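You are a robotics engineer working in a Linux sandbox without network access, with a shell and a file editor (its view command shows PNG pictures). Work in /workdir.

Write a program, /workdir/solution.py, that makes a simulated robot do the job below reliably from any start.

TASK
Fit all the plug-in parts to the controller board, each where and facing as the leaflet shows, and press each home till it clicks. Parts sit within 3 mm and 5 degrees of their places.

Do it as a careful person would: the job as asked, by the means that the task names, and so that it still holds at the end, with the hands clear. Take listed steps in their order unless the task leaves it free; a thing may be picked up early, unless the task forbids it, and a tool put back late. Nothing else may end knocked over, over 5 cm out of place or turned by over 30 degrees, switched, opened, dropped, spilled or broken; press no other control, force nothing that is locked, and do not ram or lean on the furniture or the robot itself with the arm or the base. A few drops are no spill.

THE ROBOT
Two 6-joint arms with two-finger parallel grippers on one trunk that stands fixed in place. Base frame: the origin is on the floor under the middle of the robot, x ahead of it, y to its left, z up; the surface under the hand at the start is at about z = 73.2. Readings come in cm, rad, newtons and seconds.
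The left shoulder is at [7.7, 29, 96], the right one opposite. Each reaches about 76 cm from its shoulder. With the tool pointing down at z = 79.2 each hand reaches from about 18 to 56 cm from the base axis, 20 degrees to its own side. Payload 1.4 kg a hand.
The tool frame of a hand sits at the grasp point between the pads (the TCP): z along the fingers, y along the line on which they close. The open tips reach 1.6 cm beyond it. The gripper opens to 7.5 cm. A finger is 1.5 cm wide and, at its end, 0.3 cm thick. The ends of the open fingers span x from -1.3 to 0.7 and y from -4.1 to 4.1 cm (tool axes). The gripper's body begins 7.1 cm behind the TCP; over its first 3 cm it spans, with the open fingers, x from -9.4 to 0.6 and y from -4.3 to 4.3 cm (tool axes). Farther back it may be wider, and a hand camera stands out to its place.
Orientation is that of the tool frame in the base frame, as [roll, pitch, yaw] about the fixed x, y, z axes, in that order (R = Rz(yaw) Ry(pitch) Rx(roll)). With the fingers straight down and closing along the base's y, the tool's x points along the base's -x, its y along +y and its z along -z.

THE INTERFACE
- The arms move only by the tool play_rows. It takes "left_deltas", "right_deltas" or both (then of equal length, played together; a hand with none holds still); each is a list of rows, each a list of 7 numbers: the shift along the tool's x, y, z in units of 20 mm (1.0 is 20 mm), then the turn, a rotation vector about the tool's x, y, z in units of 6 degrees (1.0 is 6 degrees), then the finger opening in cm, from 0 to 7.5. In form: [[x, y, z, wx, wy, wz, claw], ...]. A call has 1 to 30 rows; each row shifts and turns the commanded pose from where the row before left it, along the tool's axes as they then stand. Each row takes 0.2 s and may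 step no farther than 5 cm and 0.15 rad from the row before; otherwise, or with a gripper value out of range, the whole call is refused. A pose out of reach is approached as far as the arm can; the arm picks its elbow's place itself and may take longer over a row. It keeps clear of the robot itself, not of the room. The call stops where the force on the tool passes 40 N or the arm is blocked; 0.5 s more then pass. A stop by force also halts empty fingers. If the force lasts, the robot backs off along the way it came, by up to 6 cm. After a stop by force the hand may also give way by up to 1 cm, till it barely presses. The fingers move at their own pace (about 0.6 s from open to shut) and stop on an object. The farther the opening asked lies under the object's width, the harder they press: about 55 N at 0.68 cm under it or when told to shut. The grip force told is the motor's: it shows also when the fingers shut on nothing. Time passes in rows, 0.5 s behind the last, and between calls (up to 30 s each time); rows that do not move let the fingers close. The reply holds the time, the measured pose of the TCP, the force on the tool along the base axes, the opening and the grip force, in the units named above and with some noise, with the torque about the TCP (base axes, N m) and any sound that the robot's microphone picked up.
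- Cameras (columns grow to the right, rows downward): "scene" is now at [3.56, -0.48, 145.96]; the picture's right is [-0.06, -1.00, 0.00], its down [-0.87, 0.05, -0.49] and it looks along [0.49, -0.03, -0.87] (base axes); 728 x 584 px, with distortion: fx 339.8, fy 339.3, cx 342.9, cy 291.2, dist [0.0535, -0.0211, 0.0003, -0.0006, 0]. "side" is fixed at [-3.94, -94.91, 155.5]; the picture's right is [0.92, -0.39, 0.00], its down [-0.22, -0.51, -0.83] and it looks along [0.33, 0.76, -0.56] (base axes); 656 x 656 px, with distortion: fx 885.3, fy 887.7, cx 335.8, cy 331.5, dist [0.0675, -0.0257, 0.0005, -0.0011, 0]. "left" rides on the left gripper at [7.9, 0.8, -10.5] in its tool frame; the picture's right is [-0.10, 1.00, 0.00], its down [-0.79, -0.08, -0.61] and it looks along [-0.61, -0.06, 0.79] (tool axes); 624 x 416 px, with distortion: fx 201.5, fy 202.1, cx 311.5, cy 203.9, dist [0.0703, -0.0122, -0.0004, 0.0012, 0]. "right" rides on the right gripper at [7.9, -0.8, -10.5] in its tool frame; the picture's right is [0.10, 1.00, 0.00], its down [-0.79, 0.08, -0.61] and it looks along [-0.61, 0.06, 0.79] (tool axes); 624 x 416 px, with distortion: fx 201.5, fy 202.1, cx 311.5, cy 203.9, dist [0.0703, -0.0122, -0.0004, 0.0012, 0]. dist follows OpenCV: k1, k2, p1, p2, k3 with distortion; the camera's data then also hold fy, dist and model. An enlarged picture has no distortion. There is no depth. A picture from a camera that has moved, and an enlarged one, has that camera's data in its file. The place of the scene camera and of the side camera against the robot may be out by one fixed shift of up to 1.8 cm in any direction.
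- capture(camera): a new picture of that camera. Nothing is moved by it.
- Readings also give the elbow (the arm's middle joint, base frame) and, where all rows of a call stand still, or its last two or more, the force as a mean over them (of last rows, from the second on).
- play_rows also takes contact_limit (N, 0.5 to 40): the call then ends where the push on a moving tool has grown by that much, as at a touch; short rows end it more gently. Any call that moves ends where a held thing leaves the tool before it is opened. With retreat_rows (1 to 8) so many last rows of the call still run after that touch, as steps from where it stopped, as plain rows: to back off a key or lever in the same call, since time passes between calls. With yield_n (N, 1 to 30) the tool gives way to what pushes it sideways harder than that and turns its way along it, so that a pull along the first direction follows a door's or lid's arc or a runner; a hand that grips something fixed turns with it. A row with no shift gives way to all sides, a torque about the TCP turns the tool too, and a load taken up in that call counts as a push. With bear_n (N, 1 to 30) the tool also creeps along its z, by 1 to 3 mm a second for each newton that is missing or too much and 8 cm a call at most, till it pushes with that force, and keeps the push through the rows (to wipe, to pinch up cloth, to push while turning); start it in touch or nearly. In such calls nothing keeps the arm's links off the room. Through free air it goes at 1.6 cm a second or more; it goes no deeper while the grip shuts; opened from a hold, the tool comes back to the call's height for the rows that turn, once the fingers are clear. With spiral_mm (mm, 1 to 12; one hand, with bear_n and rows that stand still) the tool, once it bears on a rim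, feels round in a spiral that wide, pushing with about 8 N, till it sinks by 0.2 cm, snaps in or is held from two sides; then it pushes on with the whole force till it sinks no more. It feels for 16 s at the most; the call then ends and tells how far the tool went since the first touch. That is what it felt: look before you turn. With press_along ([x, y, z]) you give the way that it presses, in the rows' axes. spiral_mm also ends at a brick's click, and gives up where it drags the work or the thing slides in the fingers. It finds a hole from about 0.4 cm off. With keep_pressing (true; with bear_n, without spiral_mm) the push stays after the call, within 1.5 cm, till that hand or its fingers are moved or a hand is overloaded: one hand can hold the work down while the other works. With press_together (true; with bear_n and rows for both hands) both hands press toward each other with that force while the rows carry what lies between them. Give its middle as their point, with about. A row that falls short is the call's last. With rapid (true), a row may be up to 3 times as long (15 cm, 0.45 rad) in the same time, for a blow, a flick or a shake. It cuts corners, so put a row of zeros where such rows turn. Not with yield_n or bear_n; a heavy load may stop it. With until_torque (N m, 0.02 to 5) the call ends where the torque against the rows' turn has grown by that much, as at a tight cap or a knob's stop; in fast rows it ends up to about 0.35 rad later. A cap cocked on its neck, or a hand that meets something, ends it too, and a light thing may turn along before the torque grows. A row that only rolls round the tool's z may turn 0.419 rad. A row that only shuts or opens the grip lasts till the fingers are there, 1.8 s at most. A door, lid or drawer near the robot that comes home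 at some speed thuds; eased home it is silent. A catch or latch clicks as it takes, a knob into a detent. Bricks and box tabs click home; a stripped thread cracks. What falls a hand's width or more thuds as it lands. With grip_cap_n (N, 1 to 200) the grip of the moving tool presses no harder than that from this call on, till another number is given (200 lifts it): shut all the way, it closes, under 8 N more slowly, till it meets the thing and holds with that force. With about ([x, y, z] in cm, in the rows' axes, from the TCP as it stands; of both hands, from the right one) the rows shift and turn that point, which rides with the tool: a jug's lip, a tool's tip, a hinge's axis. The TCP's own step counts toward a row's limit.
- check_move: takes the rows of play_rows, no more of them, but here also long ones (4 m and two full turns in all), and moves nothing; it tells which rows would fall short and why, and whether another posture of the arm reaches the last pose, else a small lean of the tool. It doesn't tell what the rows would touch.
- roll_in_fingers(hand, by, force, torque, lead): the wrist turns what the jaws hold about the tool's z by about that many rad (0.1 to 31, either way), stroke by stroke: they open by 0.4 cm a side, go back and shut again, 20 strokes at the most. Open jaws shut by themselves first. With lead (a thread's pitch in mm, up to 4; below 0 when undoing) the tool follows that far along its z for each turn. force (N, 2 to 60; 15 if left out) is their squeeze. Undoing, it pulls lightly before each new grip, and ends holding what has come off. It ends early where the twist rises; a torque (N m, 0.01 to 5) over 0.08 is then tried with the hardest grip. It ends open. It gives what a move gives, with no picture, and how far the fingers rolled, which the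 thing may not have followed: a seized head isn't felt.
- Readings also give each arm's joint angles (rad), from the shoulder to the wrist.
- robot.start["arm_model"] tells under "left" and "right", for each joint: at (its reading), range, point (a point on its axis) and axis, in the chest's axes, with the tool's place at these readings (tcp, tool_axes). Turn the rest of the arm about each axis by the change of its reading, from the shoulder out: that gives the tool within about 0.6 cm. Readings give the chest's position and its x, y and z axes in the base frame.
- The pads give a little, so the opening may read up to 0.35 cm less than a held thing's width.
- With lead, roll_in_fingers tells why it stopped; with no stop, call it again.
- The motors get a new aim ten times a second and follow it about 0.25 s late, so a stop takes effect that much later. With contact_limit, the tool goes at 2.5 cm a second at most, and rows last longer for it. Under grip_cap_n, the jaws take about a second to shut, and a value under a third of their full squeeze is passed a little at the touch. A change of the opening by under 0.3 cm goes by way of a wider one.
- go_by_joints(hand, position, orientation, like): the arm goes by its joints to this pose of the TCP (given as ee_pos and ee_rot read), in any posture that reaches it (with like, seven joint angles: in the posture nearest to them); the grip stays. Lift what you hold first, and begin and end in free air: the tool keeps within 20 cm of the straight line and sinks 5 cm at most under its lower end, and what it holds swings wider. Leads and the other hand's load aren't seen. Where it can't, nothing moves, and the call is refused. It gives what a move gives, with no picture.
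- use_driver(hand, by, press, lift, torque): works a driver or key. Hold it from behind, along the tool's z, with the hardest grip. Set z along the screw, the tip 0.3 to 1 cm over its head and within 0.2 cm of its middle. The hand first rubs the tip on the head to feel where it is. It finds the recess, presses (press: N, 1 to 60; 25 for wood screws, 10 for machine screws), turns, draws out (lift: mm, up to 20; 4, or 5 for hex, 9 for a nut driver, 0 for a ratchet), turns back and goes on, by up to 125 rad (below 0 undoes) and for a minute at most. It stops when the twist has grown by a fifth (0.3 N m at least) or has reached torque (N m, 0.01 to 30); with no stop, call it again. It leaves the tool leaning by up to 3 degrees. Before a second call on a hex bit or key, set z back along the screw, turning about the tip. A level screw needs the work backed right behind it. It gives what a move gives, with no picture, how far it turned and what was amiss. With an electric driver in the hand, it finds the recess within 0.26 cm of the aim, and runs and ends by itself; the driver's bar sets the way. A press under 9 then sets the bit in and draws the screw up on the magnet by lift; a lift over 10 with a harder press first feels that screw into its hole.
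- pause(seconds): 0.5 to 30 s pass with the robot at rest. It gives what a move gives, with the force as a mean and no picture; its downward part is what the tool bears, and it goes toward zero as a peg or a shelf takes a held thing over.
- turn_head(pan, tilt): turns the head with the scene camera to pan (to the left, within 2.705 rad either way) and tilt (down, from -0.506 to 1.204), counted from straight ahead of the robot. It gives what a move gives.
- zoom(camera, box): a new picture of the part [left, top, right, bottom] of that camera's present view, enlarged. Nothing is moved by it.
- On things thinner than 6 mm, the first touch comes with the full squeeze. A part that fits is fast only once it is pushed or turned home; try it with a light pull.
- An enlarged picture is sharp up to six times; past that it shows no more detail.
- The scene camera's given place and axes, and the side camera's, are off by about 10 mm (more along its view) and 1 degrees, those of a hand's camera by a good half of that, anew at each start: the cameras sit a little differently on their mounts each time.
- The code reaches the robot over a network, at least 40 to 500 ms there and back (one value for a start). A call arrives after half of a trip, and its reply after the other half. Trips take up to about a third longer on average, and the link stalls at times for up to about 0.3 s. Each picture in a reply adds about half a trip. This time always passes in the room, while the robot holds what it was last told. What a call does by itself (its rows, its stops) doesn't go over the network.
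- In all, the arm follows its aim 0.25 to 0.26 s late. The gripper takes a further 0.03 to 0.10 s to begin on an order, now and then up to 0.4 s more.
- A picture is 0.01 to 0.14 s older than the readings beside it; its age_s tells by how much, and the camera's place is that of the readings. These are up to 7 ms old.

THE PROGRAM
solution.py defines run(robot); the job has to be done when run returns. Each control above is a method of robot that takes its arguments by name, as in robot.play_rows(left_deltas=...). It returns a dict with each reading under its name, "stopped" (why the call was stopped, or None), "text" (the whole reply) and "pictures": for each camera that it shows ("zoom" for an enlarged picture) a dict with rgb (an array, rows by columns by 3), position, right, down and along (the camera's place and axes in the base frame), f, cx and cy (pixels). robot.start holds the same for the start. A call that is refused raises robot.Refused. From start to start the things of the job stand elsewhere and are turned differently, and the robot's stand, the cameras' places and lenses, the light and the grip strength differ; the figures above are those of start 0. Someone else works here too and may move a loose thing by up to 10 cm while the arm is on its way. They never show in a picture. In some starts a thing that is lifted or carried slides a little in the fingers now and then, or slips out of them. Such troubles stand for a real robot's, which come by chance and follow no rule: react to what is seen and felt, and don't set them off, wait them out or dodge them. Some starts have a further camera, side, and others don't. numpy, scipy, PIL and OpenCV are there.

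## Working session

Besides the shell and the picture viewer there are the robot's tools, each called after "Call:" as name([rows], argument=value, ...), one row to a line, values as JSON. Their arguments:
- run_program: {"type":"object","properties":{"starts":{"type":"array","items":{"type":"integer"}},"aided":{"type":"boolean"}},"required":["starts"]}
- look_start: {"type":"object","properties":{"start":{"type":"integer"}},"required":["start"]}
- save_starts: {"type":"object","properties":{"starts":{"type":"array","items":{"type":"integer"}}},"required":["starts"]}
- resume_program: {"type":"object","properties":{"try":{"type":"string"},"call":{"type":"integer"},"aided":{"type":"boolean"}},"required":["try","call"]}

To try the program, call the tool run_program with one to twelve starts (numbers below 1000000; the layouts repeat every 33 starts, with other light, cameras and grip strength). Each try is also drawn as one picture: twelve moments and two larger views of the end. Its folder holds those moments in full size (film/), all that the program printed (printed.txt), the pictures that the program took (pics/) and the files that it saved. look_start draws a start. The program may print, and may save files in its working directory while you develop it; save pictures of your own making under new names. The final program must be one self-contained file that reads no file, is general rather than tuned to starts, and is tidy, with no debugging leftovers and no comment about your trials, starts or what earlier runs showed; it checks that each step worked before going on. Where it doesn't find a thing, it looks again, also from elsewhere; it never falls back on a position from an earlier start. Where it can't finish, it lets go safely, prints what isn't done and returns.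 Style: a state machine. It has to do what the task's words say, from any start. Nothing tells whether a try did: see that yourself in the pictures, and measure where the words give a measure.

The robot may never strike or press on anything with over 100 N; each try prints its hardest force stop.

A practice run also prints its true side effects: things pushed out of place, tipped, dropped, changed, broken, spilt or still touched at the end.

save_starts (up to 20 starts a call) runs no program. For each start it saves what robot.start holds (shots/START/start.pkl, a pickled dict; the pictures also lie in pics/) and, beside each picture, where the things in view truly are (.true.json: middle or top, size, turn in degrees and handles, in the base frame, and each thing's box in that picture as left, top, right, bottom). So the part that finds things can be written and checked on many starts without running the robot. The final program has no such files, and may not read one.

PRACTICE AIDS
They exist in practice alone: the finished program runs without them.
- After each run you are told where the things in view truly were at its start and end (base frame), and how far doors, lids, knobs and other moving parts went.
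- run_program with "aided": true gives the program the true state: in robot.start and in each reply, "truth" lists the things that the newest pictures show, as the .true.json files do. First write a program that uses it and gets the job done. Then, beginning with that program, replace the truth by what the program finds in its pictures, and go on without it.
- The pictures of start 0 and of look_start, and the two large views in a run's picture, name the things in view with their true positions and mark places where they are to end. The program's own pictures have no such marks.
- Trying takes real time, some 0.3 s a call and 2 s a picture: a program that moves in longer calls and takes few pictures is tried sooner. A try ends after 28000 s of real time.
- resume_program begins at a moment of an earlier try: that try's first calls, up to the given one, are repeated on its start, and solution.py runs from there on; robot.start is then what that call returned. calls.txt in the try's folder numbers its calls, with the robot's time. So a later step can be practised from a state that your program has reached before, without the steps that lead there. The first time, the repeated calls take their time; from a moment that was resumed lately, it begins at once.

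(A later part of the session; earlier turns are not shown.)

View /workdir/tmp/m.jpg

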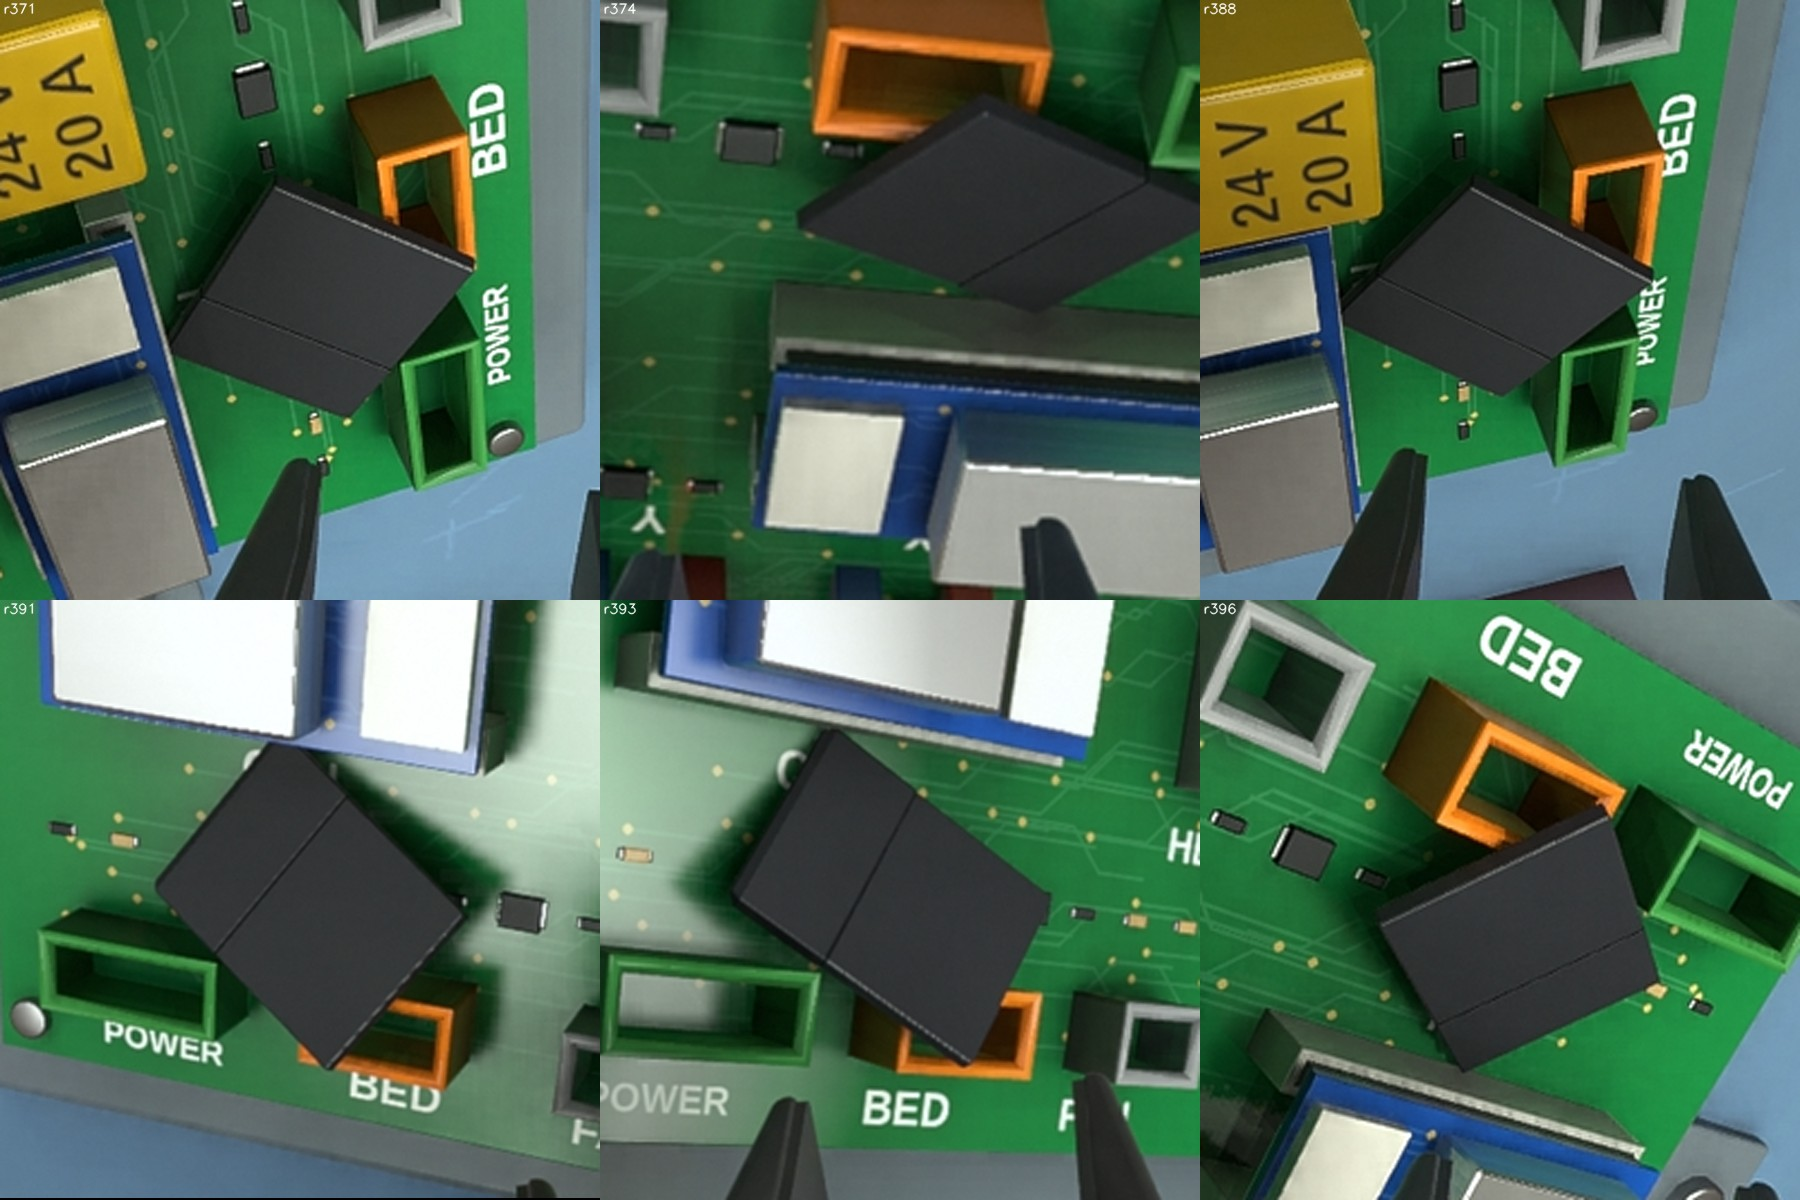

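```bash
cd /workdir; python view.py 046_start189 m.jpg 500 3 371 388 391 393 396 428; cat src/moves.py
```

```text
from plan import *

# ---------------------------------------------------------------- moves and looks that the job's states share

PARK = np.array([-0.8, -0.1, 1.75, 1.25, 0.0, 0.0])
TRAVEL_HEIGHT = 9.0
UP = np.array([0.0, 0.0, 1.0])
ALL_POINTS = np.vstack([TIP_POINTS[::4], BODY_POINTS])


class Trouble(Exception):
    """A step has not worked; the job lets go and looks afresh."""


def back(T, distance):
    return T @ pose(None, (0, 0, -distance))


def alike(tools, tool):
    """Which of some tool poses a hand reaches from another one by a small move."""
    return ((tools[:, :3, :3] * tool[:3, :3]).sum((1, 2)) > 2.6) & (np.linalg.norm(tools[:, :3, 3] - tool[:3, 3], axis=1) < 4.5)


def within_limits(arm, q):
    return np.clip(q, JOINT_LOW + arm.errors[OFFSET] + 0.03, JOINT_HIGH + arm.errors[OFFSET] - 0.03)


def room_along(arm, relief, path, load):
    """The least room that a gripper and its load (points in tool axes) have along a way through joint angles."""
    angles = np.vstack([np.linspace(a, b, int(np.abs(b - a).max() / 0.05) + 2) for a, b in zip(path, path[1:])])
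    tools, points = forward(arm.hand, angles), np.vstack([ALL_POINTS, np.pad(load, ((0, 0), (0, 1)))]).astype(np.float32)
    x, y, z = placed_points(inv(arm.partner.tool) @ tools, arm.claw, points)
    beside = np.abs(y) - arm.partner.width / 2
    gaps = [hull.gap(x, y, z) for hull in BODY_HULLS] + [hull.gap(x, beside, z) for hull in FINGER_HULLS[1]]
    return min(clearance(relief, tools, arm.claw, points, 1.0).min(), np.min(gaps), arm.body_room(angles).min())


def way_to(arm, relief, table, goal, load):
    """Joint angles on a way to a tool pose, over the things on the table and round the other gripper."""
    def above(T, height):
        rise = max(table + height - T[2, 3], 0)
        return within_limits(arm, arm.solve(shifted(T, UP * rise), 0.45 if rise else LEAST_BEND))

    start, end, ways = arm.joints, within_limits(arm, arm.solve(goal)), []
    for cost, height in enumerate((0, TRAVEL_HEIGHT, TRAVEL_HEIGHT + 4, TRAVEL_HEIGHT + 9)):
        a, b = above(arm.tool, height), above(goal, height)
        ways.append((cost, [a, b]))
        for extra, detour in enumerate(((0, -0.25, 0.1), (-0.25, -0.25, 0.2), (-0.5, -0.5, 0.3))):
            ways.append((cost + extra + 1.5, [a, (a + b) / 2 + (*detour, 0, 0, 0), b]))
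    enough = min(2.5, *(room_along(arm, relief, [q, q], load) - 0.2 for q in (start, end)))
    best = -np.inf, None
    for _, way in sorted(ways, key=lambda w: w[0]):
        path = [start] + [q for q in way if min(np.abs(q - start).max(), np.abs(q - end).max()) > 0.02] + [end]
        room = room_along(arm, relief, path, load) - enough
        if np.abs(end - start).max() > 0.3:
            first, last = (a + (b - a) * min(1, 0.12 / np.abs(b - a).max()) for a, b in ((start, path[1]), (end, path[-2])))
            room = min(room, room_along(arm, relief, [first, *path[1:-1], last], load) - min(enough + 1.0, 2.5))
        best = max(best, (room, path), key=lambda found: found[0])
        if room >= 0:
            break
    return best[1][1:]


def travel(arm, relief, table, goal, load=np.zeros((0, 3)), **options):
    """Go to a tool pose in free air; go on if the robot ends the move early for want of reach."""
    for _ in range(3):
        path = way_to(arm, relief, table, goal, load)
        arm.move(path, **options)
        if arm.reply["stopped"]:
            return
        if arm.strained and options.get("rest", 1):
            arm.jump(arm.stance.read + arm.lag.mean(0))
        elif np.abs(arm.joints - path[-1]).max() < 0.12:
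            return


def views_of(arm, relief, point, distance):
    """Tool poses from which a hand's camera has a point before it: the easiest one, then with joints as unlike as may be."""
    views = []
    for yaw, lean, side in itertools.product(np.radians(np.arange(-150, 151, 30)), (-0.35, 0, 0.35), (-0.35, 0, 0.35)):
        R = rz(yaw) @ ry(math.pi - lean) @ rx(side)
        T = pose(R, point - R @ apply(arm.mount, (0, 0, distance)) + R[:, 0] * 4)
        q = arm.solve(T)
        room = min(clearance(relief, T[None], 7.5, ALL_POINTS, 4.0)[0], arm.body_room(q))
        if joint_margin(q) > 0.15 and room > 0.18 * distance:
            views.append((T, q))
    chosen = []
    while views and len(chosen) < 7:
        merits = [min((np.linalg.norm((q - p) * (1, 1, 1, 1, 1, 0.5)) for _, p in chosen), default=joint_margin(q) - 0.2 * abs(q[5]))
                  for _, q in views]
        chosen.append(views.pop(int(np.argmax(merits))))
    return [T for T, _ in chosen]


def at_height(camera, T, point, height, share=1.0):
    """The pose T moved along the camera's line of sight so that its point comes (a share of the way) to a height;
    less far along a flat line, where the height tells little of the distance."""
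    place = apply(T, point)
    sight = unit(place - camera[:3, 3])
    return shifted(T, share * sight * (place[2] - height) * -sight[2] / max(-sight[2], 0.5) ** 2)


def zoom_for(model, distance):
    return float(np.clip(0.8 * distance / (model.radius + 2.0), 2.0, 4.5))


def levelled(kind, T):
    """The pose T turned about the part's middle toward the nearest way of resting."""
    up = max((rest[2] for rest in kind.rests), key=lambda up: up @ T[2, :3])
    return turned(T, np.cross(T[:3, :3] @ up, UP), apply(T, kind.model.centre))


def locate(arm, part, bench, others):
    """A part's pose as a hand's camera sees it near its expected place; None if it isn't there."""
    def rating(sighting):
        return sighting.score + 0.08 * (angle_between(sighting.T, levelled(part.kind, sighting.T)) < 0.06)

    distance = np.linalg.norm(part.middle - arm.camera()[:3, 3])
    picture = arm.look(part.middle, zoom_for(part.model, distance))
    camera, model, known = arm.camera(), part.model, bench.things + others
    V = inv(camera)
    starts = [camera @ best_shift(model, picture, V @ T, 1.2 * picture.f / distance) for T in (part.T, levelled(part.kind, part.T))]
    search = Search(part.kind, picture, camera, picture.project(apply(V @ starts[0], model.centre)), bench, known)
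    kept = max(search.polish(starts[0], False), search.polish(starts[1], True), key=rating)
    found = [kept, search.polish(turned(kept.T, math.pi * kept.T[:3, 2], apply(kept.T, model.centre)), False)]
    kept.score += 0.04
    if max(s.score for s in found) < 1.25 - 0.3 * part.kind.drab or max(s.edges for s in found) < 0.72:
        sweep = Sweep(picture, camera, bench, others, distance)
        for pixel in [picture.project(apply(V, part.middle))] + list(sweep.pixels(part.kind, False))[:2]:
            search = Search(part.kind, picture, camera, pixel, bench, known)
            fresh = search.best()
            for sighting in (fresh, search.polish(fresh.T, False)):
                sighting.score -= 0.06 + 0.03 * np.linalg.norm(apply(sighting.T, model.centre) - part.middle)
                found.append(sighting)
    best = max(found, key=rating)
    part.score = rating(best)
    return best.T if part.score > 0.78 else None


def colour_lead(picture, model, C, other):
    """By how much area (cm2) a picture's colours agree better with a model at the pose C than at another one."""
    corners = picture.project(np.vstack([apply(C, model.outline), apply(other, model.outline)]))
    uv = grid(corners.min(0), corners.max(0), 0.05 * picture.f / C[2, 3])
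    rays, rgb = picture.rays(uv).reshape(-1, 3), picture.sample(uv).reshape(-1, 3)
    depths, boxes, _ = np.stack([model.cast(C, rays), model.cast(other, rays)], 1)
    materials = model.material[boxes.astype(int)]
    k = np.flatnonzero((boxes >= 0).all(0) & (materials[0] != materials[1]) & picture.inside(uv).ravel())
    k = k[~picture.hidden(rays[k] * depths.max(0)[k, None])]
    return 0.05 ** 2 * (likeness(colour_misfit(rgb[k], materials[:, k])).sum(1) @ (1, -1))


def turned_round(kind, picture, C):
    """A part's fit when turned half round its upright, if the picture speaks for that rather than for the pose C."""
    def fitted(T):
        return fit(kind.model, [(picture, np.eye(4))], T, (5, 3, 2, 2), (T, information(0.03, 0.2)))

    edge_on = kind.thin and abs(unit(apply(C, kind.model.centre)) @ C[:3, 1]) < 0.3
    if kind.reversible or edge_on:
        return None
    kept = fitted(C)
    pivots = {spans[0] + spans[1] for spans, _ in kind.grips}
    other = max((fitted(kept.T @ pose(rz(math.pi), (x, 0, 0))) for x in pivots), key=lambda got: got.support)
    lead = ((kept.support - 0.35) * kept.count - (other.support - 0.35) * other.count) / max(kept.count, other.count, 1)
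    if not kind.drab:
        lead += 0.25 * np.clip(colour_lead(picture, kind.model, kept.T, other.T), -1, 1)
    return other if lead < -0.08 and other.support > 0.4 else None


class Hold:
    """A part in an arm's fingers, with its pose C as fitted in that hand's camera.

    A picture tells the part's distance poorly. belief weighs the errors that it may have, by how the part touched down."""

    ERRORS = np.linspace(-0.8, 0.8, 81)
    UNTOUCHED = 1 / (1 + ((ERRORS + 0.05) / 0.2) ** 2) ** 1.5
    # Turns (tool axes) and shifts along the line of sight: between pads that stay as they are, and in a new grip.
    SLIPS = [((0, angle, 0), 0) for angle in (0, -0.1, 0.1, -0.22, 0.22, -0.4, 0.4, -0.6, 0.6)]
    NEW_GRIPS = (SLIPS[:1] + [((0, 0, 0), farther) for farther in (0.4, -0.4, 0.8)] + SLIPS[1:] +
                 [(angle * np.eye(3)[k], 0) for angle in (-0.08, 0.08, -0.18, 0.18) for k in (2, 0)])

    def __init__(self, arm, part, grasp, T):
        """T is where the part was as the fingers closed; they square it up and bring it to their middle."""
        self.arm, self.part, self.grasp, self.lay = arm, part, grasp, part.T
        P = inv(arm.tool) @ T
        contact = apply(P, grasp.contact[0])
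        across = P[:3, :3] @ grasp.G[0, :3, 1]
        P = shifted(turned(P, np.cross(across, (0, 1, 0)), contact), (0, -contact[1], 0))
        self.C = self.anchor = inv(arm.camera_on_tool()) @ P
        self.width, self.support, self.belief, self.centred, self.strokes = arm.width, None, self.UNTOUCHED, None, 0

    @property
    def sight_line(self):
        return unit(apply(self.C, self.part.model.centre))

    @property
    def error(self):
        return self.ERRORS[self.belief.argmax()]

    @property
    def in_camera(self):
        return shifted(self.C, self.sight_line * self.error)

    @property
    def T(self):
        return self.arm.camera() @ self.in_camera

    @property
    def G(self):
        """The tool's pose in the part's frame."""
        return inv(self.arm.camera_on_tool() @ self.in_camera)

    @property
    def present_grasp(self):
        """The grasp as it has turned out; it counts as poorer if the part has turned in the fingers."""
        G, meant, known = self.G, self.grasp, grasps_of(self.part.kind)
        nearest = np.argmax((known.G[:, :3, :3] * G[:3, :3]).sum((1, 2)))
        cost = meant.cost + 2 * max(angle_between(G, meant.G[0]) - 0.2, 0)
        return Grasps(G[None], meant.contact, meant.width, cost, known.family[[nearest]])

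    @property
    def load(self):
        return apply(inv(self.G), self.part.model.outline)

    def touches(self, rim):
        """Take in that the pins, aimed at a socket's mouth, stand in it, on its rim, or have passed the rim on their way down.
        Gives the chance of the mouth."""
        kind, V = self.part.kind, inv(rim) @ self.arm.camera()
        misses = apply(V @ self.C, kind.feet) - kind.feet + self.ERRORS[:, None, None] * (V[:3, :3] @ self.sight_line)
        sunk, aside = -misses[..., 2].min(1), np.abs(misses[..., :2]).max((1, 2))
        self.centred = 1 / (1 + (aside / 0.115) ** 6)
        on_rim = 1 / (1 + (sunk / 0.07) ** 2) ** 1.5
        entered = np.maximum(1 / (1 + ((sunk - kind.give) / 0.12) ** 4), 0.5 * (sunk > -0.04) * (sunk < kind.give))
        beside, ends = 0.1 * (aside > 0.25), misses.mean(1)
        fall = ends[self.belief.argmax()]
        if fall[2] < -0.3 - kind.give:
            passed = ends[:, :2] - np.outer(ends[:, 2], fall[:2] / fall[2])
            beside = 0.3 * (1 - 1 / (1 + (np.linalg.norm(passed, axis=1) / 0.3) ** 4)) * ((passed * ends[:, :2]).sum(1) > 0)
        self.weigh(self.centred * entered + (1 - self.centred) * (on_rim + beside * (sunk > 0)))
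        return self.centred @ self.belief / self.belief.sum()

    def weigh(self, likelihood):
        belief = self.belief * (likelihood + 0.02)
        self.belief = 0.97 * belief / belief.max() + 0.03 * self.UNTOUCHED

    def firmness(self, turn, shift):
        """The information that the pads give: they let the part turn and slide only in their own plane."""
        R, wobble = np.kron(np.eye(2), self.arm.camera_on_tool()[:3, :3]), 0.015 + 0.004 * self.part.model.radius
        return R.T @ information((wobble, turn, wobble), (shift, 0.08, shift)) @ R

    def see(self, picture):
        """Follow the part in a picture of its hand's camera. False if it isn't in the fingers."""
        def lead(got):
            gain = (got.support * got.count - stay.support * stay.count) / max(got.count, stay.count, 1)
            angle = angle_between(got.T, stay.T)
            return min(gain, got.support - stay.support) - (0.04 + 0.25 * angle if new_grip else 0.12 + 0.15 * angle)

        model, new_grip = self.part.model, self.support is None or abs(self.arm.width - self.width) > 0.04
        best = stay = fit(model, [(picture, np.eye(4))], self.C, (7, 4, 3, 2, 2), (self.anchor, self.firmness(0.03, 0.15)))
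        if self.support is None or stay.support < 0.85 * self.support:
            for got in self.slipped(picture, self.NEW_GRIPS if new_grip else self.SLIPS):
                if lead(got) > max(lead(best), 0):
                    best, self.anchor, self.belief = got, got.T, self.UNTOUCHED
                if best.support > 0.8:
                    break
            if self.support is None:
                self.anchor = best.T
            other = turned_round(self.part.kind, picture, best.T)
            if other is not None:
                F, grasp = inv(other.T) @ best.T, self.grasp
                self.grasp = Grasps(F @ grasp.G, apply(F, grasp.contact), grasp.width, grasp.cost, grasp.family)
                best, self.anchor, self.belief, self.lay = other, other.T, self.UNTOUCHED, self.lay @ inv(F)
            self.support = best.support
        self.C = best.T
        picture.blockers.append((model, self.C))
        held, self.width = self.arm.holds(self.width), self.arm.width
        return held and best.support > 0.33

    def slipped(self, picture, slips):
        """The part's fits to a picture from some ways in which it may have slipped."""
        model, views, tool = self.part.model, [(picture, np.eye(4))], inv(self.arm.camera_on_tool())[:3, :3]
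        contact, wide = apply(self.C, self.grasp.contact[0]), np.clip(0.008 * model.radius * picture.f, 7, 22)
        for turn, farther in slips:
            start = shifted(turned(self.C, tool @ turn, contact), farther * self.sight_line)
            if model.radius < 4:
                start = best_shift(model, picture, start, 0.05 * picture.f)
                start = shifted(start, -tool[:, 1] * (tool[:, 1] @ (apply(start, self.grasp.contact[0]) - contact)) * 0.5)
            yield fit(model, views, start, (wide, 0.6 * wide, 0.4 * wide, 3, 2, 2), (start, self.firmness(0.08, 0.25)))


def way_apart(giver, taker):
    """A direction in which the robot lets the giver's opened fingers draw off from the taker's; None if there is none."""
    across = giver.tool[:3, 1]
    for share in (0, 0.6, 1.2):
        way = share * taker.tool[:3, 2] - giver.tool[:3, 2]
        way = unit(way - across * (across @ way))
        if giver.allows([giver.solve(shifted(giver.tool, distance * way)) for distance in (0.5, 1.5, 3.0, BACK_OFF)]):
            return way
    return None


def passed_in(picture, C, hold, reach):
    """The fitted pose of a part that the other hand holds, within reach of the pose C in this picture."""
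    model, fingers = hold.part.model, picture.blockers
    picture.blockers = fingers + gripper_hulls(C @ hold.G, hold.arm.width)
    C = best_shift(model, picture, C, reach * picture.f / 17)
    picture.blockers = fingers + gripper_hulls(C @ hold.G, hold.arm.width)
    return fit(model, [(picture, np.eye(4))], C, (7, 4, 3, 2, 2), (C, information(0.02, 0.25)))


def board_in(model, picture, C, place, reach):
    """The board's fitted pose in a hand's picture. It is turned as in C, with its point place likely within reach of there."""
    fits = []
    for radius in np.array([reach, 1.5]) * picture.f / apply(C, place)[2]:
        start = shifted(C, apply(best_shift(model, picture, C, radius), place) - apply(C, place))
        fits.append(fit(model, [(picture, np.eye(4))], start, (6, 4, 2.5, 2), (start, information(0.005, 0.25))))
        if fits[-1].support > 0.5:
            break
    return max(fits, key=lambda got: got.support)


def land(arm, carried, rim, span):
    """Bring a pose that rides on the tool over the pose rim with the wrist, then lower it with the shoulder alone
    and press lightly. A turn about the upright counts by span. Gives the joint angles at the touch."""
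    def outlook():
        T = arm.tool @ carried
        J, axes = point_jacobian(arm.hand, arm.joints, T[:3, 3]), arm_chain(arm.hand, arm.joints)[2]
        J = np.vstack([J, span * axes[:, 2]])
        off = np.append(T[:3, 3] - rim[:3, 3], span * rotvec(T @ inv(rim))[2])
        fall = J[:, 1] / J[2, 1]
        return (off - fall * off[2])[[0, 1, 3]], (J - np.outer(fall, J[2]))[[0, 1, 3]], off[2] / J[2, 1], J[2, 1]

    def wanted():
        miss, slide = outlook()[:2]
        change = np.zeros(6)
        change[3:] = np.linalg.solve(slide[:, 3:], -miss)
        return np.where(np.abs(change) * np.linalg.norm(slide, axis=0) > 0.045, change, 0)

    arm.creep(wanted, 6)
    height, rate = outlook()[2:]
    q = arm.joints - height * np.eye(6)[1]
    aims = np.tile(arm.stance.read + np.clip(arm.aim - arm.stance.read, *(0.6 * arm.lag)), (4, 1))
    aims[:, 1] = arm.motor_angles(q)[1] + arm.lead(q, np.ones(6))[1] + np.linspace(height, -0.5 / rate, 5)[1:]
    arm.play(aims)
    arm.push(q, (arm.tool @ carried)[:3, 3], -7 * UP)
    return q
```

View /workdir/tmp/m.jpg

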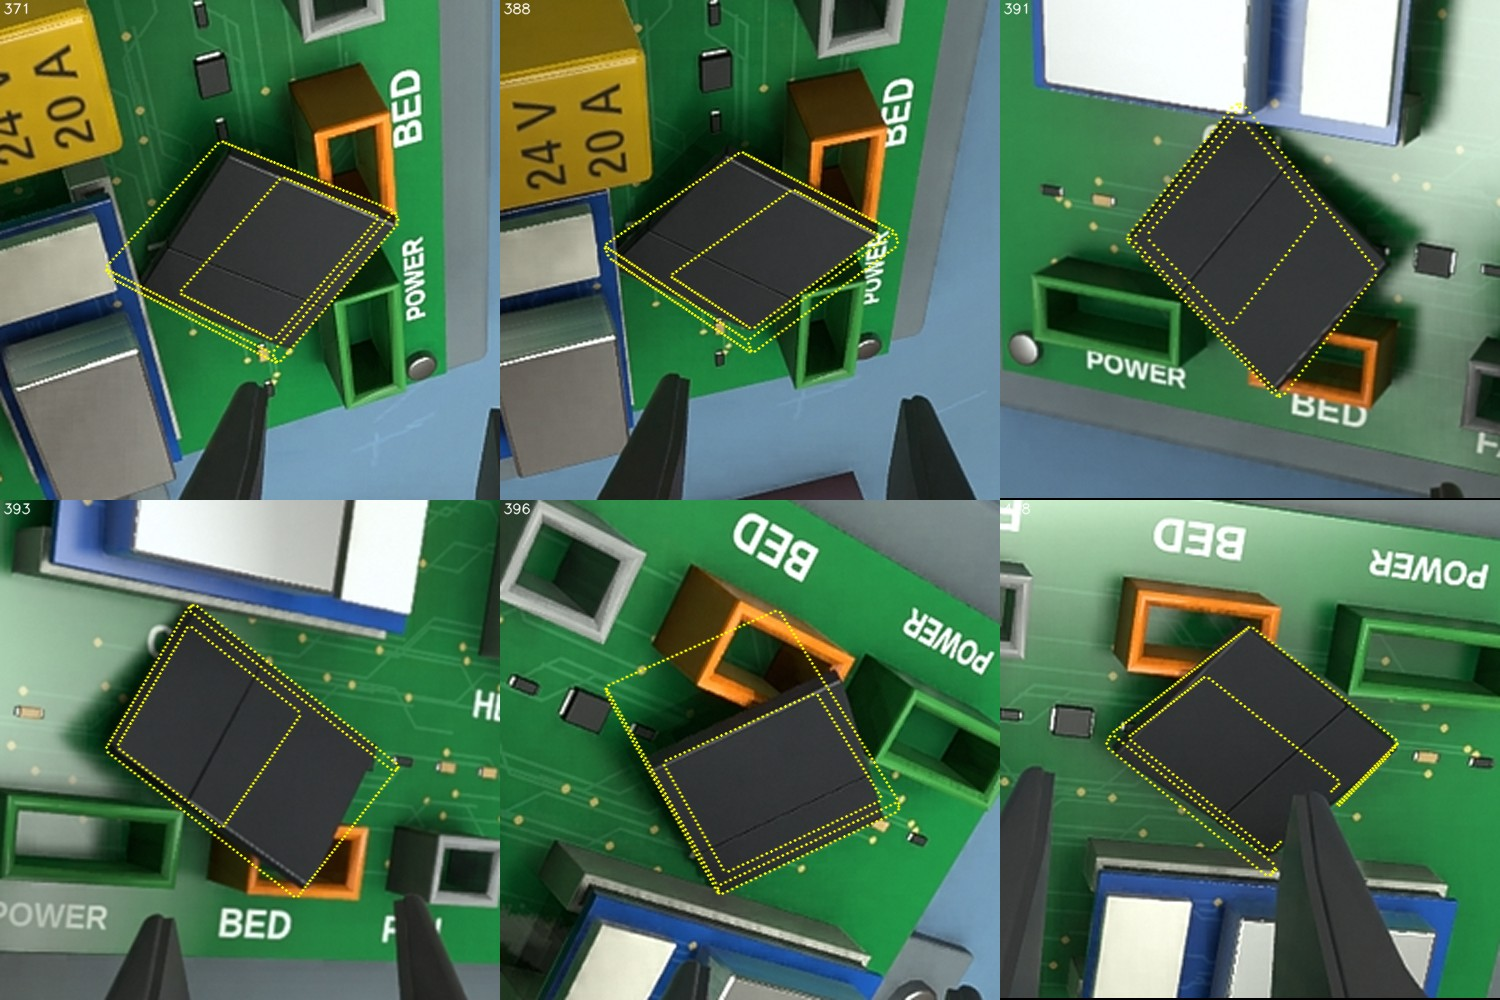

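```bash
cd /workdir; cat src/vision.py; cat loc.py
```

```text
from geom import *

# ---------------------------------------------------------------- box models and their fit to pictures

# Material: colour (RGB) of an upper face in ordinary light, darkest and brightest share of it that is to be expected.
MATERIALS = {
    "blue": ((32, 66, 142), 0.3, 1.6), "purple": ((82, 44, 130), 0.3, 1.6),
    "red": ((190, 50, 46), 0.28, 1.4), "yellow": ((214, 175, 45), 0.3, 1.35),
    "orange": ((222, 123, 50), 0.3, 1.35), "green": ((60, 148, 80), 0.26, 1.5),
    "grey": ((146, 149, 159), 0.3, 1.4), "white": ((205, 205, 206), 0.3, 1.4),
    "black": ((44, 44, 48), 0.2, 1.9), "gold": ((105, 90, 48), 0.25, 2.0),
    "silver": ((160, 160, 164), 0.3, 1.7), "pcb": ((42, 110, 65), 0.35, 1.6),
    "steel": ((84, 92, 103), 0.35, 1.6), "pink": ((189, 137, 151), 0.35, 1.3),
}
MATERIAL_INDEX = {name: i for i, name in enumerate(MATERIALS)}
COLOURS = np.array([m[0] for m in MATERIALS.values()], np.float32)
SHADES = np.array([m[1:] for m in MATERIALS.values()], np.float32)
GLOSSY = np.ptp(COLOURS, axis=1) > 75
GREY = np.full(3, 1 / 3, np.float32)
CORNERS = np.array([(i, j, k) for i in (0, 1) for j in (0, 1) for k in (0, 1)], float)


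def tint_misfit(rgb, colour, shade, sheen=0.38, glare=False):
    """How far colours are from what a colour can look like in shade, with some sheen or in a lamp's glare; 1 is doubtful."""
    level, own_level = rgb @ GREY, colour @ GREY + 1e-3
    tint, own_tint = rgb - level[..., None], colour - own_level[..., None]
    plain = level / own_level + 0.02
    lit = np.where(glare, np.minimum(plain, 1), plain)
    by_tint = dot(tint, own_tint) / (dot(own_tint, own_tint) + 1e-3)
    rest = tint - np.clip(by_tint, (1 - sheen) * lit, 1.2 * plain)[..., None] * own_tint
    off_level = np.log(lit / np.clip(lit, shade[..., 0], shade[..., 1])) / 0.25 + np.minimum(plain - lit, 0.5)
    return np.sqrt(dot(rest, rest) / (0.13 * level + 5.0) ** 2 + off_level ** 2)


def colour_misfit(rgb, material):
    return tint_misfit(rgb, COLOURS[material], SHADES[material], glare=GLOSSY[material])


class Picture:
    """An undistorted picture with its camera's told pose T."""

    def __init__(self, rgb, f, cx, cy, T):
        self.rgb, self.f, self.c, self.T = rgb, f, np.array([cx, cy], float), T
        self.size = np.array(rgb.shape[1::-1])
        self.blockers = []
        self.balance(1.0)

    def balance(self, gains):
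        self.image = cv2.GaussianBlur(self.rgb * np.float32(gains), (0, 0), 0.7)
        self.backdrop = None

    @classmethod
    def of(cls, p):
        axes = Rotation.from_matrix(np.column_stack([p["right"], p["down"], p["along"]])).as_matrix()
        return cls(np.ascontiguousarray(p["rgb"]), p["f"], p["cx"], p["cy"], pose(axes, p["position"]))

    def project(self, P):
        return self.c + self.f * P[..., :2] / np.maximum(P[..., 2:], 0.5)

    def rays(self, uv):
        return np.concatenate([(uv - self.c) / self.f, np.ones(uv.shape[:-1] + (1,))], -1)

    def inside(self, uv, margin=0.0):
        return np.all((uv >= margin) & (uv <= self.size - 1 - margin), axis=-1)

    def sample(self, uv):
        flat = uv.reshape(len(uv), -1, 2).astype(np.float32)
        got = cv2.remap(self.image, flat, None, cv2.INTER_LINEAR, borderMode=cv2.BORDER_REPLICATE)
        return got.reshape(uv.shape[:-1] + (3,))

    def hidden(self, P):
        """Which points (camera frame) lie behind one of the blockers."""
        out = np.zeros(len(P), bool)
        for blocker, C in self.blockers:
            out |= blocker.depths(C, P / P[:, 2:]) < P[:, 2] - 0.06
        return out


class Model:
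    """A rigid thing of boxes: (x0, x1, y0, y1, z0, z1, material[, weight of its edges])."""

    def __init__(self, boxes):
        self.boxes = boxes
        spans = np.array([b[:6] for b in boxes], float).reshape(-1, 3, 2)
        self.lo, self.hi = spans.min(2), spans.max(2)
        self.material = np.array([MATERIAL_INDEX[b[6]] for b in boxes])
        self.weight = np.array([b[7] if len(b) > 7 else 1.0 for b in boxes])
        self.low, self.high = self.lo.min(0), self.hi.max(0)
        self.centre = (self.low + self.high) / 2
        self.radius = np.linalg.norm(self.high - self.low) / 2
        self.corners = (self.lo[:, None] + CORNERS * (self.hi - self.lo)[:, None]).reshape(-1, 3)
        self.outline = self.low + CORNERS * (self.high - self.low)
        self.sampled = {}

    def cast(self, C, rays):
        """Depth, box and face (0..5) that each camera ray meets first; C is the model's pose in the camera."""
        if len(rays) > 8000:
            return tuple(map(np.concatenate, zip(self.cast(C, rays[:8000]), self.cast(C, rays[8000:]))))
        origin = inv(C)[:3, 3].astype(np.float32)
        d = (rays @ C[:3, :3]).astype(np.float32)
        step = 1 / np.where(np.abs(d) < 1e-7, np.float32(1e-7), d)
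        lo, hi = self.lo.astype(np.float32) - origin, self.hi.astype(np.float32) - origin
        near, far, entries = None, None, []
        for k in range(3):
            a, b = step[:, k, None] * lo[:, k], step[:, k, None] * hi[:, k]
            entries.append(np.minimum(a, b))
            near = entries[k] if k == 0 else np.maximum(near, entries[k])
            far = np.maximum(a, b) if k == 0 else np.minimum(far, np.maximum(a, b))
        near = np.where((near < far) & (near > 0), near, np.inf)
        box = near.argmin(1)
        rows = np.arange(len(d))
        depth = near[rows, box]
        axis = np.argmax([e[rows, box] for e in entries], axis=0)
        return depth, np.where(np.isfinite(depth), box, -1), 2 * axis + (d[rows, axis] < 0)

    def depths(self, C, rays):
        return self.cast(C, rays)[0]

    def edge_points(self, spacing):
        """Points along all box edges: box, place in the box (0..1 each way) and the edge's axis."""
        key = round(2 * math.log2(spacing))
        if key not in self.sampled:
            box, place, axis = [], [], []
            for i in np.flatnonzero(self.weight > 0):
                for a in range(3):
                    n = int((self.hi[i, a] - self.lo[i, a]) / 2 ** (key / 2) + 0.3)
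                    if n:
                        p = np.repeat(CORNERS[CORNERS[:, a] == 0], n, axis=0)
                        p[:, a] = np.tile((np.arange(n) + 0.75) / (n + 0.5), 4)
                        box.append(np.full(4 * n, i))
                        place.append(p)
                        axis.append(np.full(4 * n, a))
            self.sampled[key] = tuple(np.concatenate(x) for x in (box, place, axis))
        return self.sampled[key]

    def points(self, box, place):
        return self.lo[box] + place * (self.hi[box] - self.lo[box])


class Edges:
    """The points of a model's edges that a picture should show, with the materials on their two sides."""

    def __init__(self, model, picture, C, pixels=5.0):
        distance = max(apply(C, model.centre)[2], 5.0)
        box, place, axis = model.edge_points(pixels * distance / picture.f)
        P = model.points(box, place)
        eye = inv(C)[:3, 3]
        facing = np.where(place == 0, eye < P, np.where(place == 1, eye > P, False)).any(1)
        Q = apply(C, P)
        keep = facing & (Q[:, 2] > 3) & picture.inside(picture.project(Q), 4)
        keep[keep] = ~picture.hidden(Q[keep])
        box, axis, P, Q = box[keep], axis[keep], P[keep], Q[keep]
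        uv = picture.project(Q)
        normal = edge_normals(picture, C, Q, axis)
        (da, ba, fa), (db, bb, fb) = (model.cast(C, picture.rays(uv + s * normal * 0.0015 * picture.f / distance))
                                      for s in (-1, 1))
        ma, mb = np.where(ba >= 0, model.material[ba], -1), np.where(bb >= 0, model.material[bb], -1)
        seen = np.abs(np.minimum(da, db) - Q[:, 2]) < 0.025
        seen &= (ma != mb) | (fa != fb)
        seen &= np.abs((C[:3, :3].T[axis] * Q).sum(1)) < 0.97 * np.linalg.norm(Q, axis=1)
        self.axis, self.P = axis[seen], P[seen]
        self.sides = np.column_stack([ma, mb])[seen]
        self.weight = model.weight[box[seen]] * np.where(ma == mb, 0.5, 1.0)[seen]

    def search(self, picture, C, reach):
        """Where each point's edge lies in the picture: pixels, normals and how clear the find is (0..1)."""
        Q = apply(C, self.P)
        uv, normal = picture.project(Q), edge_normals(picture, C, Q, self.axis)
        n = int(math.ceil(reach)) + 1
        steps = np.arange(-n - 2, n + 3, dtype=np.float32)
        line = uv[:, None] + steps[:, None] * normal[:, None]
        along = 1.2 * normal[:, None, ::-1] * (1, -1)
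        rgb = (picture.sample(line) + picture.sample(line + along) + picture.sample(line - along)) / 3
        slope = np.linalg.norm(rgb[:, 3:-1] - rgb[:, 1:-3], axis=2)
        score = slope / (slope + 0.1 * rgb[:, 2:-2].mean(2) + 8.0)
        for side, colours in enumerate((rgb[:, :-4], rgb[:, 4:])):
            material = self.sides[:, side, None]
            fits = 1 / (1 + (colour_misfit(colours, np.maximum(material, 0)) / 1.5) ** 2)
            score *= np.where(material >= 0, 0.1 + 0.9 * fits, 0.8)
        expected = COLOURS[self.sides[:, 1]] - COLOURS[self.sides[:, 0]]
        known = (self.sides >= 0).all(1) & (self.sides[:, 0] != self.sides[:, 1])
        against = np.einsum("ksc,kc->ks", rgb[:, 3:-1] - rgb[:, 1:-3], expected) < 0
        score = np.where(known[:, None] & against, 0.4 * score, score)[:, 1:-1]
        peak = (slope[:, 1:-1] >= slope[:, :-2]) & (slope[:, 1:-1] > slope[:, 2:])
        offsets = steps[3:-3]
        best = np.argmax(score * peak * np.exp(-0.7 * (offsets / reach) ** 2), axis=1)
        rows = np.arange(len(uv))
        a, b, c = (slope[rows, best + k] for k in range(3))
        shift = offsets[best] + np.clip(0.5 * (a - c) / np.minimum(a - 2 * b + c, -1e-6), -0.5, 0.5)
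        return uv + shift[:, None] * normal, normal, (score * peak)[rows, best]


def edge_normals(picture, C, Q, axis):
    t = picture.project(Q + 0.01 * C[:3, :3].T[axis]) - picture.project(Q)
    t /= np.linalg.norm(t, axis=1, keepdims=True) + 1e-12
    return t[:, ::-1] * (1, -1)


def edge_system(picture, Q, found, normal, pivot):
    """Pixel misses along the normals, and their change with a turn about the pivot and a shift (camera axes)."""
    miss = ((found - picture.project(Q)) * normal).sum(1)
    g = np.column_stack([normal, -(normal * Q[:, :2]).sum(1) / Q[:, 2]]) * (picture.f / Q[:, 2:])
    return miss, np.hstack([np.cross(Q - pivot, g), g])


class Fit:
    """A fitted pose T, its information matrix (turn about the model's centre, shift) and the share of edges met."""

    def __init__(self, T, information, support, count):
        self.T, self.information, self.support, self.count = T, information, support, count


def fit(model, views, T, reaches=(8, 5, 3, 2, 2), prior=None, pixels=5.0):
    """Fit the pose T of a model to views: (picture, its camera's pose). prior is (pose, information matrix)."""
    views = [(picture, inv(camera)) for picture, camera in views]
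    H, support, count, edges, placed = np.zeros((6, 6)), 0.0, 0, None, None
    for reach in reaches:
        if placed is None or angle_between(placed, T) > 0.04 or np.linalg.norm(placed[:3, 3] - T[:3, 3]) > 0.25:
            edges, placed = [Edges(model, picture, V @ T, pixels) for picture, V in views], T
        used = [(picture, V, e, e.search(picture, V @ T, reach)) for (picture, V), e in zip(views, edges) if len(e.P)]
        count = sum(len(e.P) for e in edges)
        if count < 8:
            return Fit(T, np.zeros((6, 6)), 0.0, count)
        for scale in (reach * 0.6, reach * 0.35, reach * 0.25):
            centre = apply(T, model.centre)
            H, b, met, total = np.zeros((6, 6)), np.zeros(6), 0.0, 0.0
            for picture, V, e, (found, normal, clear) in used:
                miss, J = edge_system(picture, apply(V @ T, e.P), found, normal, apply(V, centre))
                J = np.hstack([J[:, :3] @ V[:3, :3], J[:, 3:] @ V[:3, :3]])
                w = e.weight * clear / (1 + (miss / max(scale, 0.6)) ** 2) ** 2
                H += J.T @ (J * w[:, None]) * 0.5
                b += J.T @ (miss * w) * 0.5
                met += np.sum(e.weight * np.minimum(clear / 0.3, 1) / (1 + (miss / 1.2) ** 4))
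                total += e.weight.sum()
            support = met / total
            A = H + np.diag([3.0, 3.0, 3.0, 1.0, 1.0, 1.0])
            if prior is not None:
                A = A + prior[1]
                b = b + prior[1] @ pose_error(prior[0], T, model.centre)
            step = np.linalg.solve(A, b)
            T = shifted(turned(T, step[:3], centre), step[3:])
    return Fit(T, H, support, count)


def pose_error(goal, T, point):
    """The turn about a point of T's own and the shift of that point that take T to the goal."""
    return np.concatenate([rotvec(goal[:3, :3] @ T[:3, :3].T), apply(goal, point) - apply(T, point)])


def information(turn, shift):
    return np.diag(1 / np.concatenate([np.broadcast_to(turn, 3), np.broadcast_to(shift, 3)]) ** 2)


def best_shift(model, picture, C, radius, pixels=5.0):
    """C turned about the camera so that the model's edges meet the picture's best, within radius pixels."""
    e = Edges(model, picture, C, pixels)
    if len(e.P) < 8:
        return C
    Q = apply(C, e.P)
    uv, normal = picture.project(Q), edge_normals(picture, C, Q, e.axis)
    shrink = 2 if radius > 12 else 1
    lo = np.maximum(uv.min(0) - radius - 6, 0).astype(int)
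    hi = np.minimum(uv.max(0) + radius + 7, picture.size).astype(int)
    image = cv2.GaussianBlur(picture.image[lo[1]:hi[1], lo[0]:hi[0]], (0, 0), 0.5 * shrink)[::shrink, ::shrink]
    gx, gy = (cv2.Sobel(image, cv2.CV_32F, 1 - k, k) / 4 for k in (0, 1))
    floor = 0.12 * image.mean(2) + 10
    r = int(radius / shrink)
    pad = r + 3
    maps = []
    for k in range(8):
        g = np.linalg.norm(gx * math.cos(k * math.pi / 8) + gy * math.sin(k * math.pi / 8), axis=2)
        full = np.sqrt((gx ** 2 + gy ** 2).sum(2)) + 1e-3
        maps.append(np.pad(cv2.blur(g / (g + floor) * (g / full) ** 3, (2, 2)), pad))
    likely = {m: np.pad(0.15 + 0.85 / (1 + (colour_misfit(image, m) / 1.5) ** 2), pad)
              for m in np.unique(e.sides[e.sides >= 0])}
    total = np.zeros((2 * r + 1, 2 * r + 1), np.float32)
    direction = np.round(np.arctan2(normal[:, 1], normal[:, 0]) / (math.pi / 8)).astype(int) % 8

    def window(a, p):
        x, y = np.round((p - lo) / shrink).astype(int) + 3
        return a[y:y + 2 * r + 1, x:x + 2 * r + 1]

    for i in np.linspace(0, len(uv) - 1, min(len(uv), 700)).astype(int):
        s = e.weight[i] * window(maps[direction[i]], uv[i])
        for side, sign in enumerate((-1, 1)):
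            if e.sides[i, side] >= 0:
                s = s * window(likely[e.sides[i, side]], uv[i] + 2.5 * sign * normal[i])
        total += s
    y, x = np.unravel_index(np.argmax(total), total.shape)
    middle = uv.mean(0)
    a, b = (unit(picture.rays(p)) for p in (middle, middle + shrink * np.array([x - r, y - r])))
    return turned(C, np.cross(a, b), np.zeros(3))


def find_near(model, picture, C, radius, turns=(0.0,), prior=None, pixels=5.0):
    """The best fit around a roughly known pose C in the camera, tried at several turns about the line of sight."""
    best = None
    for angle in turns:
        centre = apply(C, model.centre)
        start = best_shift(model, picture, turned(C, angle * unit(centre), centre), radius, pixels)
        first = min(12.0, max(3.0, 0.06 * model.radius * picture.f / centre[2]))
        got = fit(model, [(picture, np.eye(4))], start, (first, 0.7 * first, 0.5 * first, 2.5, 2, 2),
                  None if prior is None else (start, prior), pixels)
        if best is None or got.support > best.support:
            best = got
    return best
"""loc.py run n...: replays locate on logged pictures"""
import sys;sys.path.insert(0,'/workdir/src')
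from devlib import *
import finder,moves
from job import *
np.set_printoptions(precision=2)
def picture_of(run,n):
    F=sorted((f for f in glob.glob(run+'/pics/*.png') if not os.path.basename(f).startswith('000')),key=lambda f:int(os.path.basename(f).split('_')[0]))
    ns=[int(c[0]) for c in (l.split()[:4] for l in open(run+'/calls.txt')) if len(c)>1 and any(w.startswith(('zoom','capture')) for w in c[1:])]
    return load(F[ns.index(n)])
class FakeArm:
    def __init__(s,run,e): s.e=e;s.run=run;s.width=e['width']
    def camera(s): return s.e['camera']
    def camera_on_tool(s): return s.e['mount']
    @property
    def tool(s): return s.e['camera']@inv(s.e['mount'])
    def look(s,*a):
        p=picture_of(s.run,s.e['n']);p.balance(s.e['gains']);h=gripper_hulls(inv(s.e['mount']),s.width);p.blockers=h[:1]+h[3:];s.p=p;return p
def opened(r):
    run=glob.glob('/workdir/runs/%s*'%r)[0];L=pickle.load(open(run+'/log.pkl','rb'));return run,L,{e['n']:e for e in L['log']}
def others_of(e):
    out=[]
    for k,T in e['others']: q=Part(KINDS[k]);q.T=T;out.append(q)
    return out
if __name__=='__main__':
    run,L,log=opened(sys.argv[1]);ims=[]
    pol=Search.polish
    def polish(s,T,firm):
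        r=pol(s,T,firm);e=pose_error(r.T,part.T,part.model.centre)
        if not firm: print('   a %.2f e %.2f s %.2f'%(r.score-r.edges,r.edges,r.score),np.degrees(e[:3]).round(),e[3:])
        return r
    Search.polish=polish
    for n in map(int,sys.argv[2:]):
        e=log[n];part=Part(KINDS[e['kind']]);part.T=e['T'];arm=FakeArm(run,e)
        T=locate(arm,part,L['bench'],others_of(e));print(n,e['kind'],'%.2f'%part.score,None if T is None else pose_error(T,part.T,part.model.centre))
        ims.append(overlay([(part.model,inv(e['camera'])@(part.T if T is None else T))],arm.p,size=330,pad=40))
    montage(ims,4,labels=sys.argv[2:])
```

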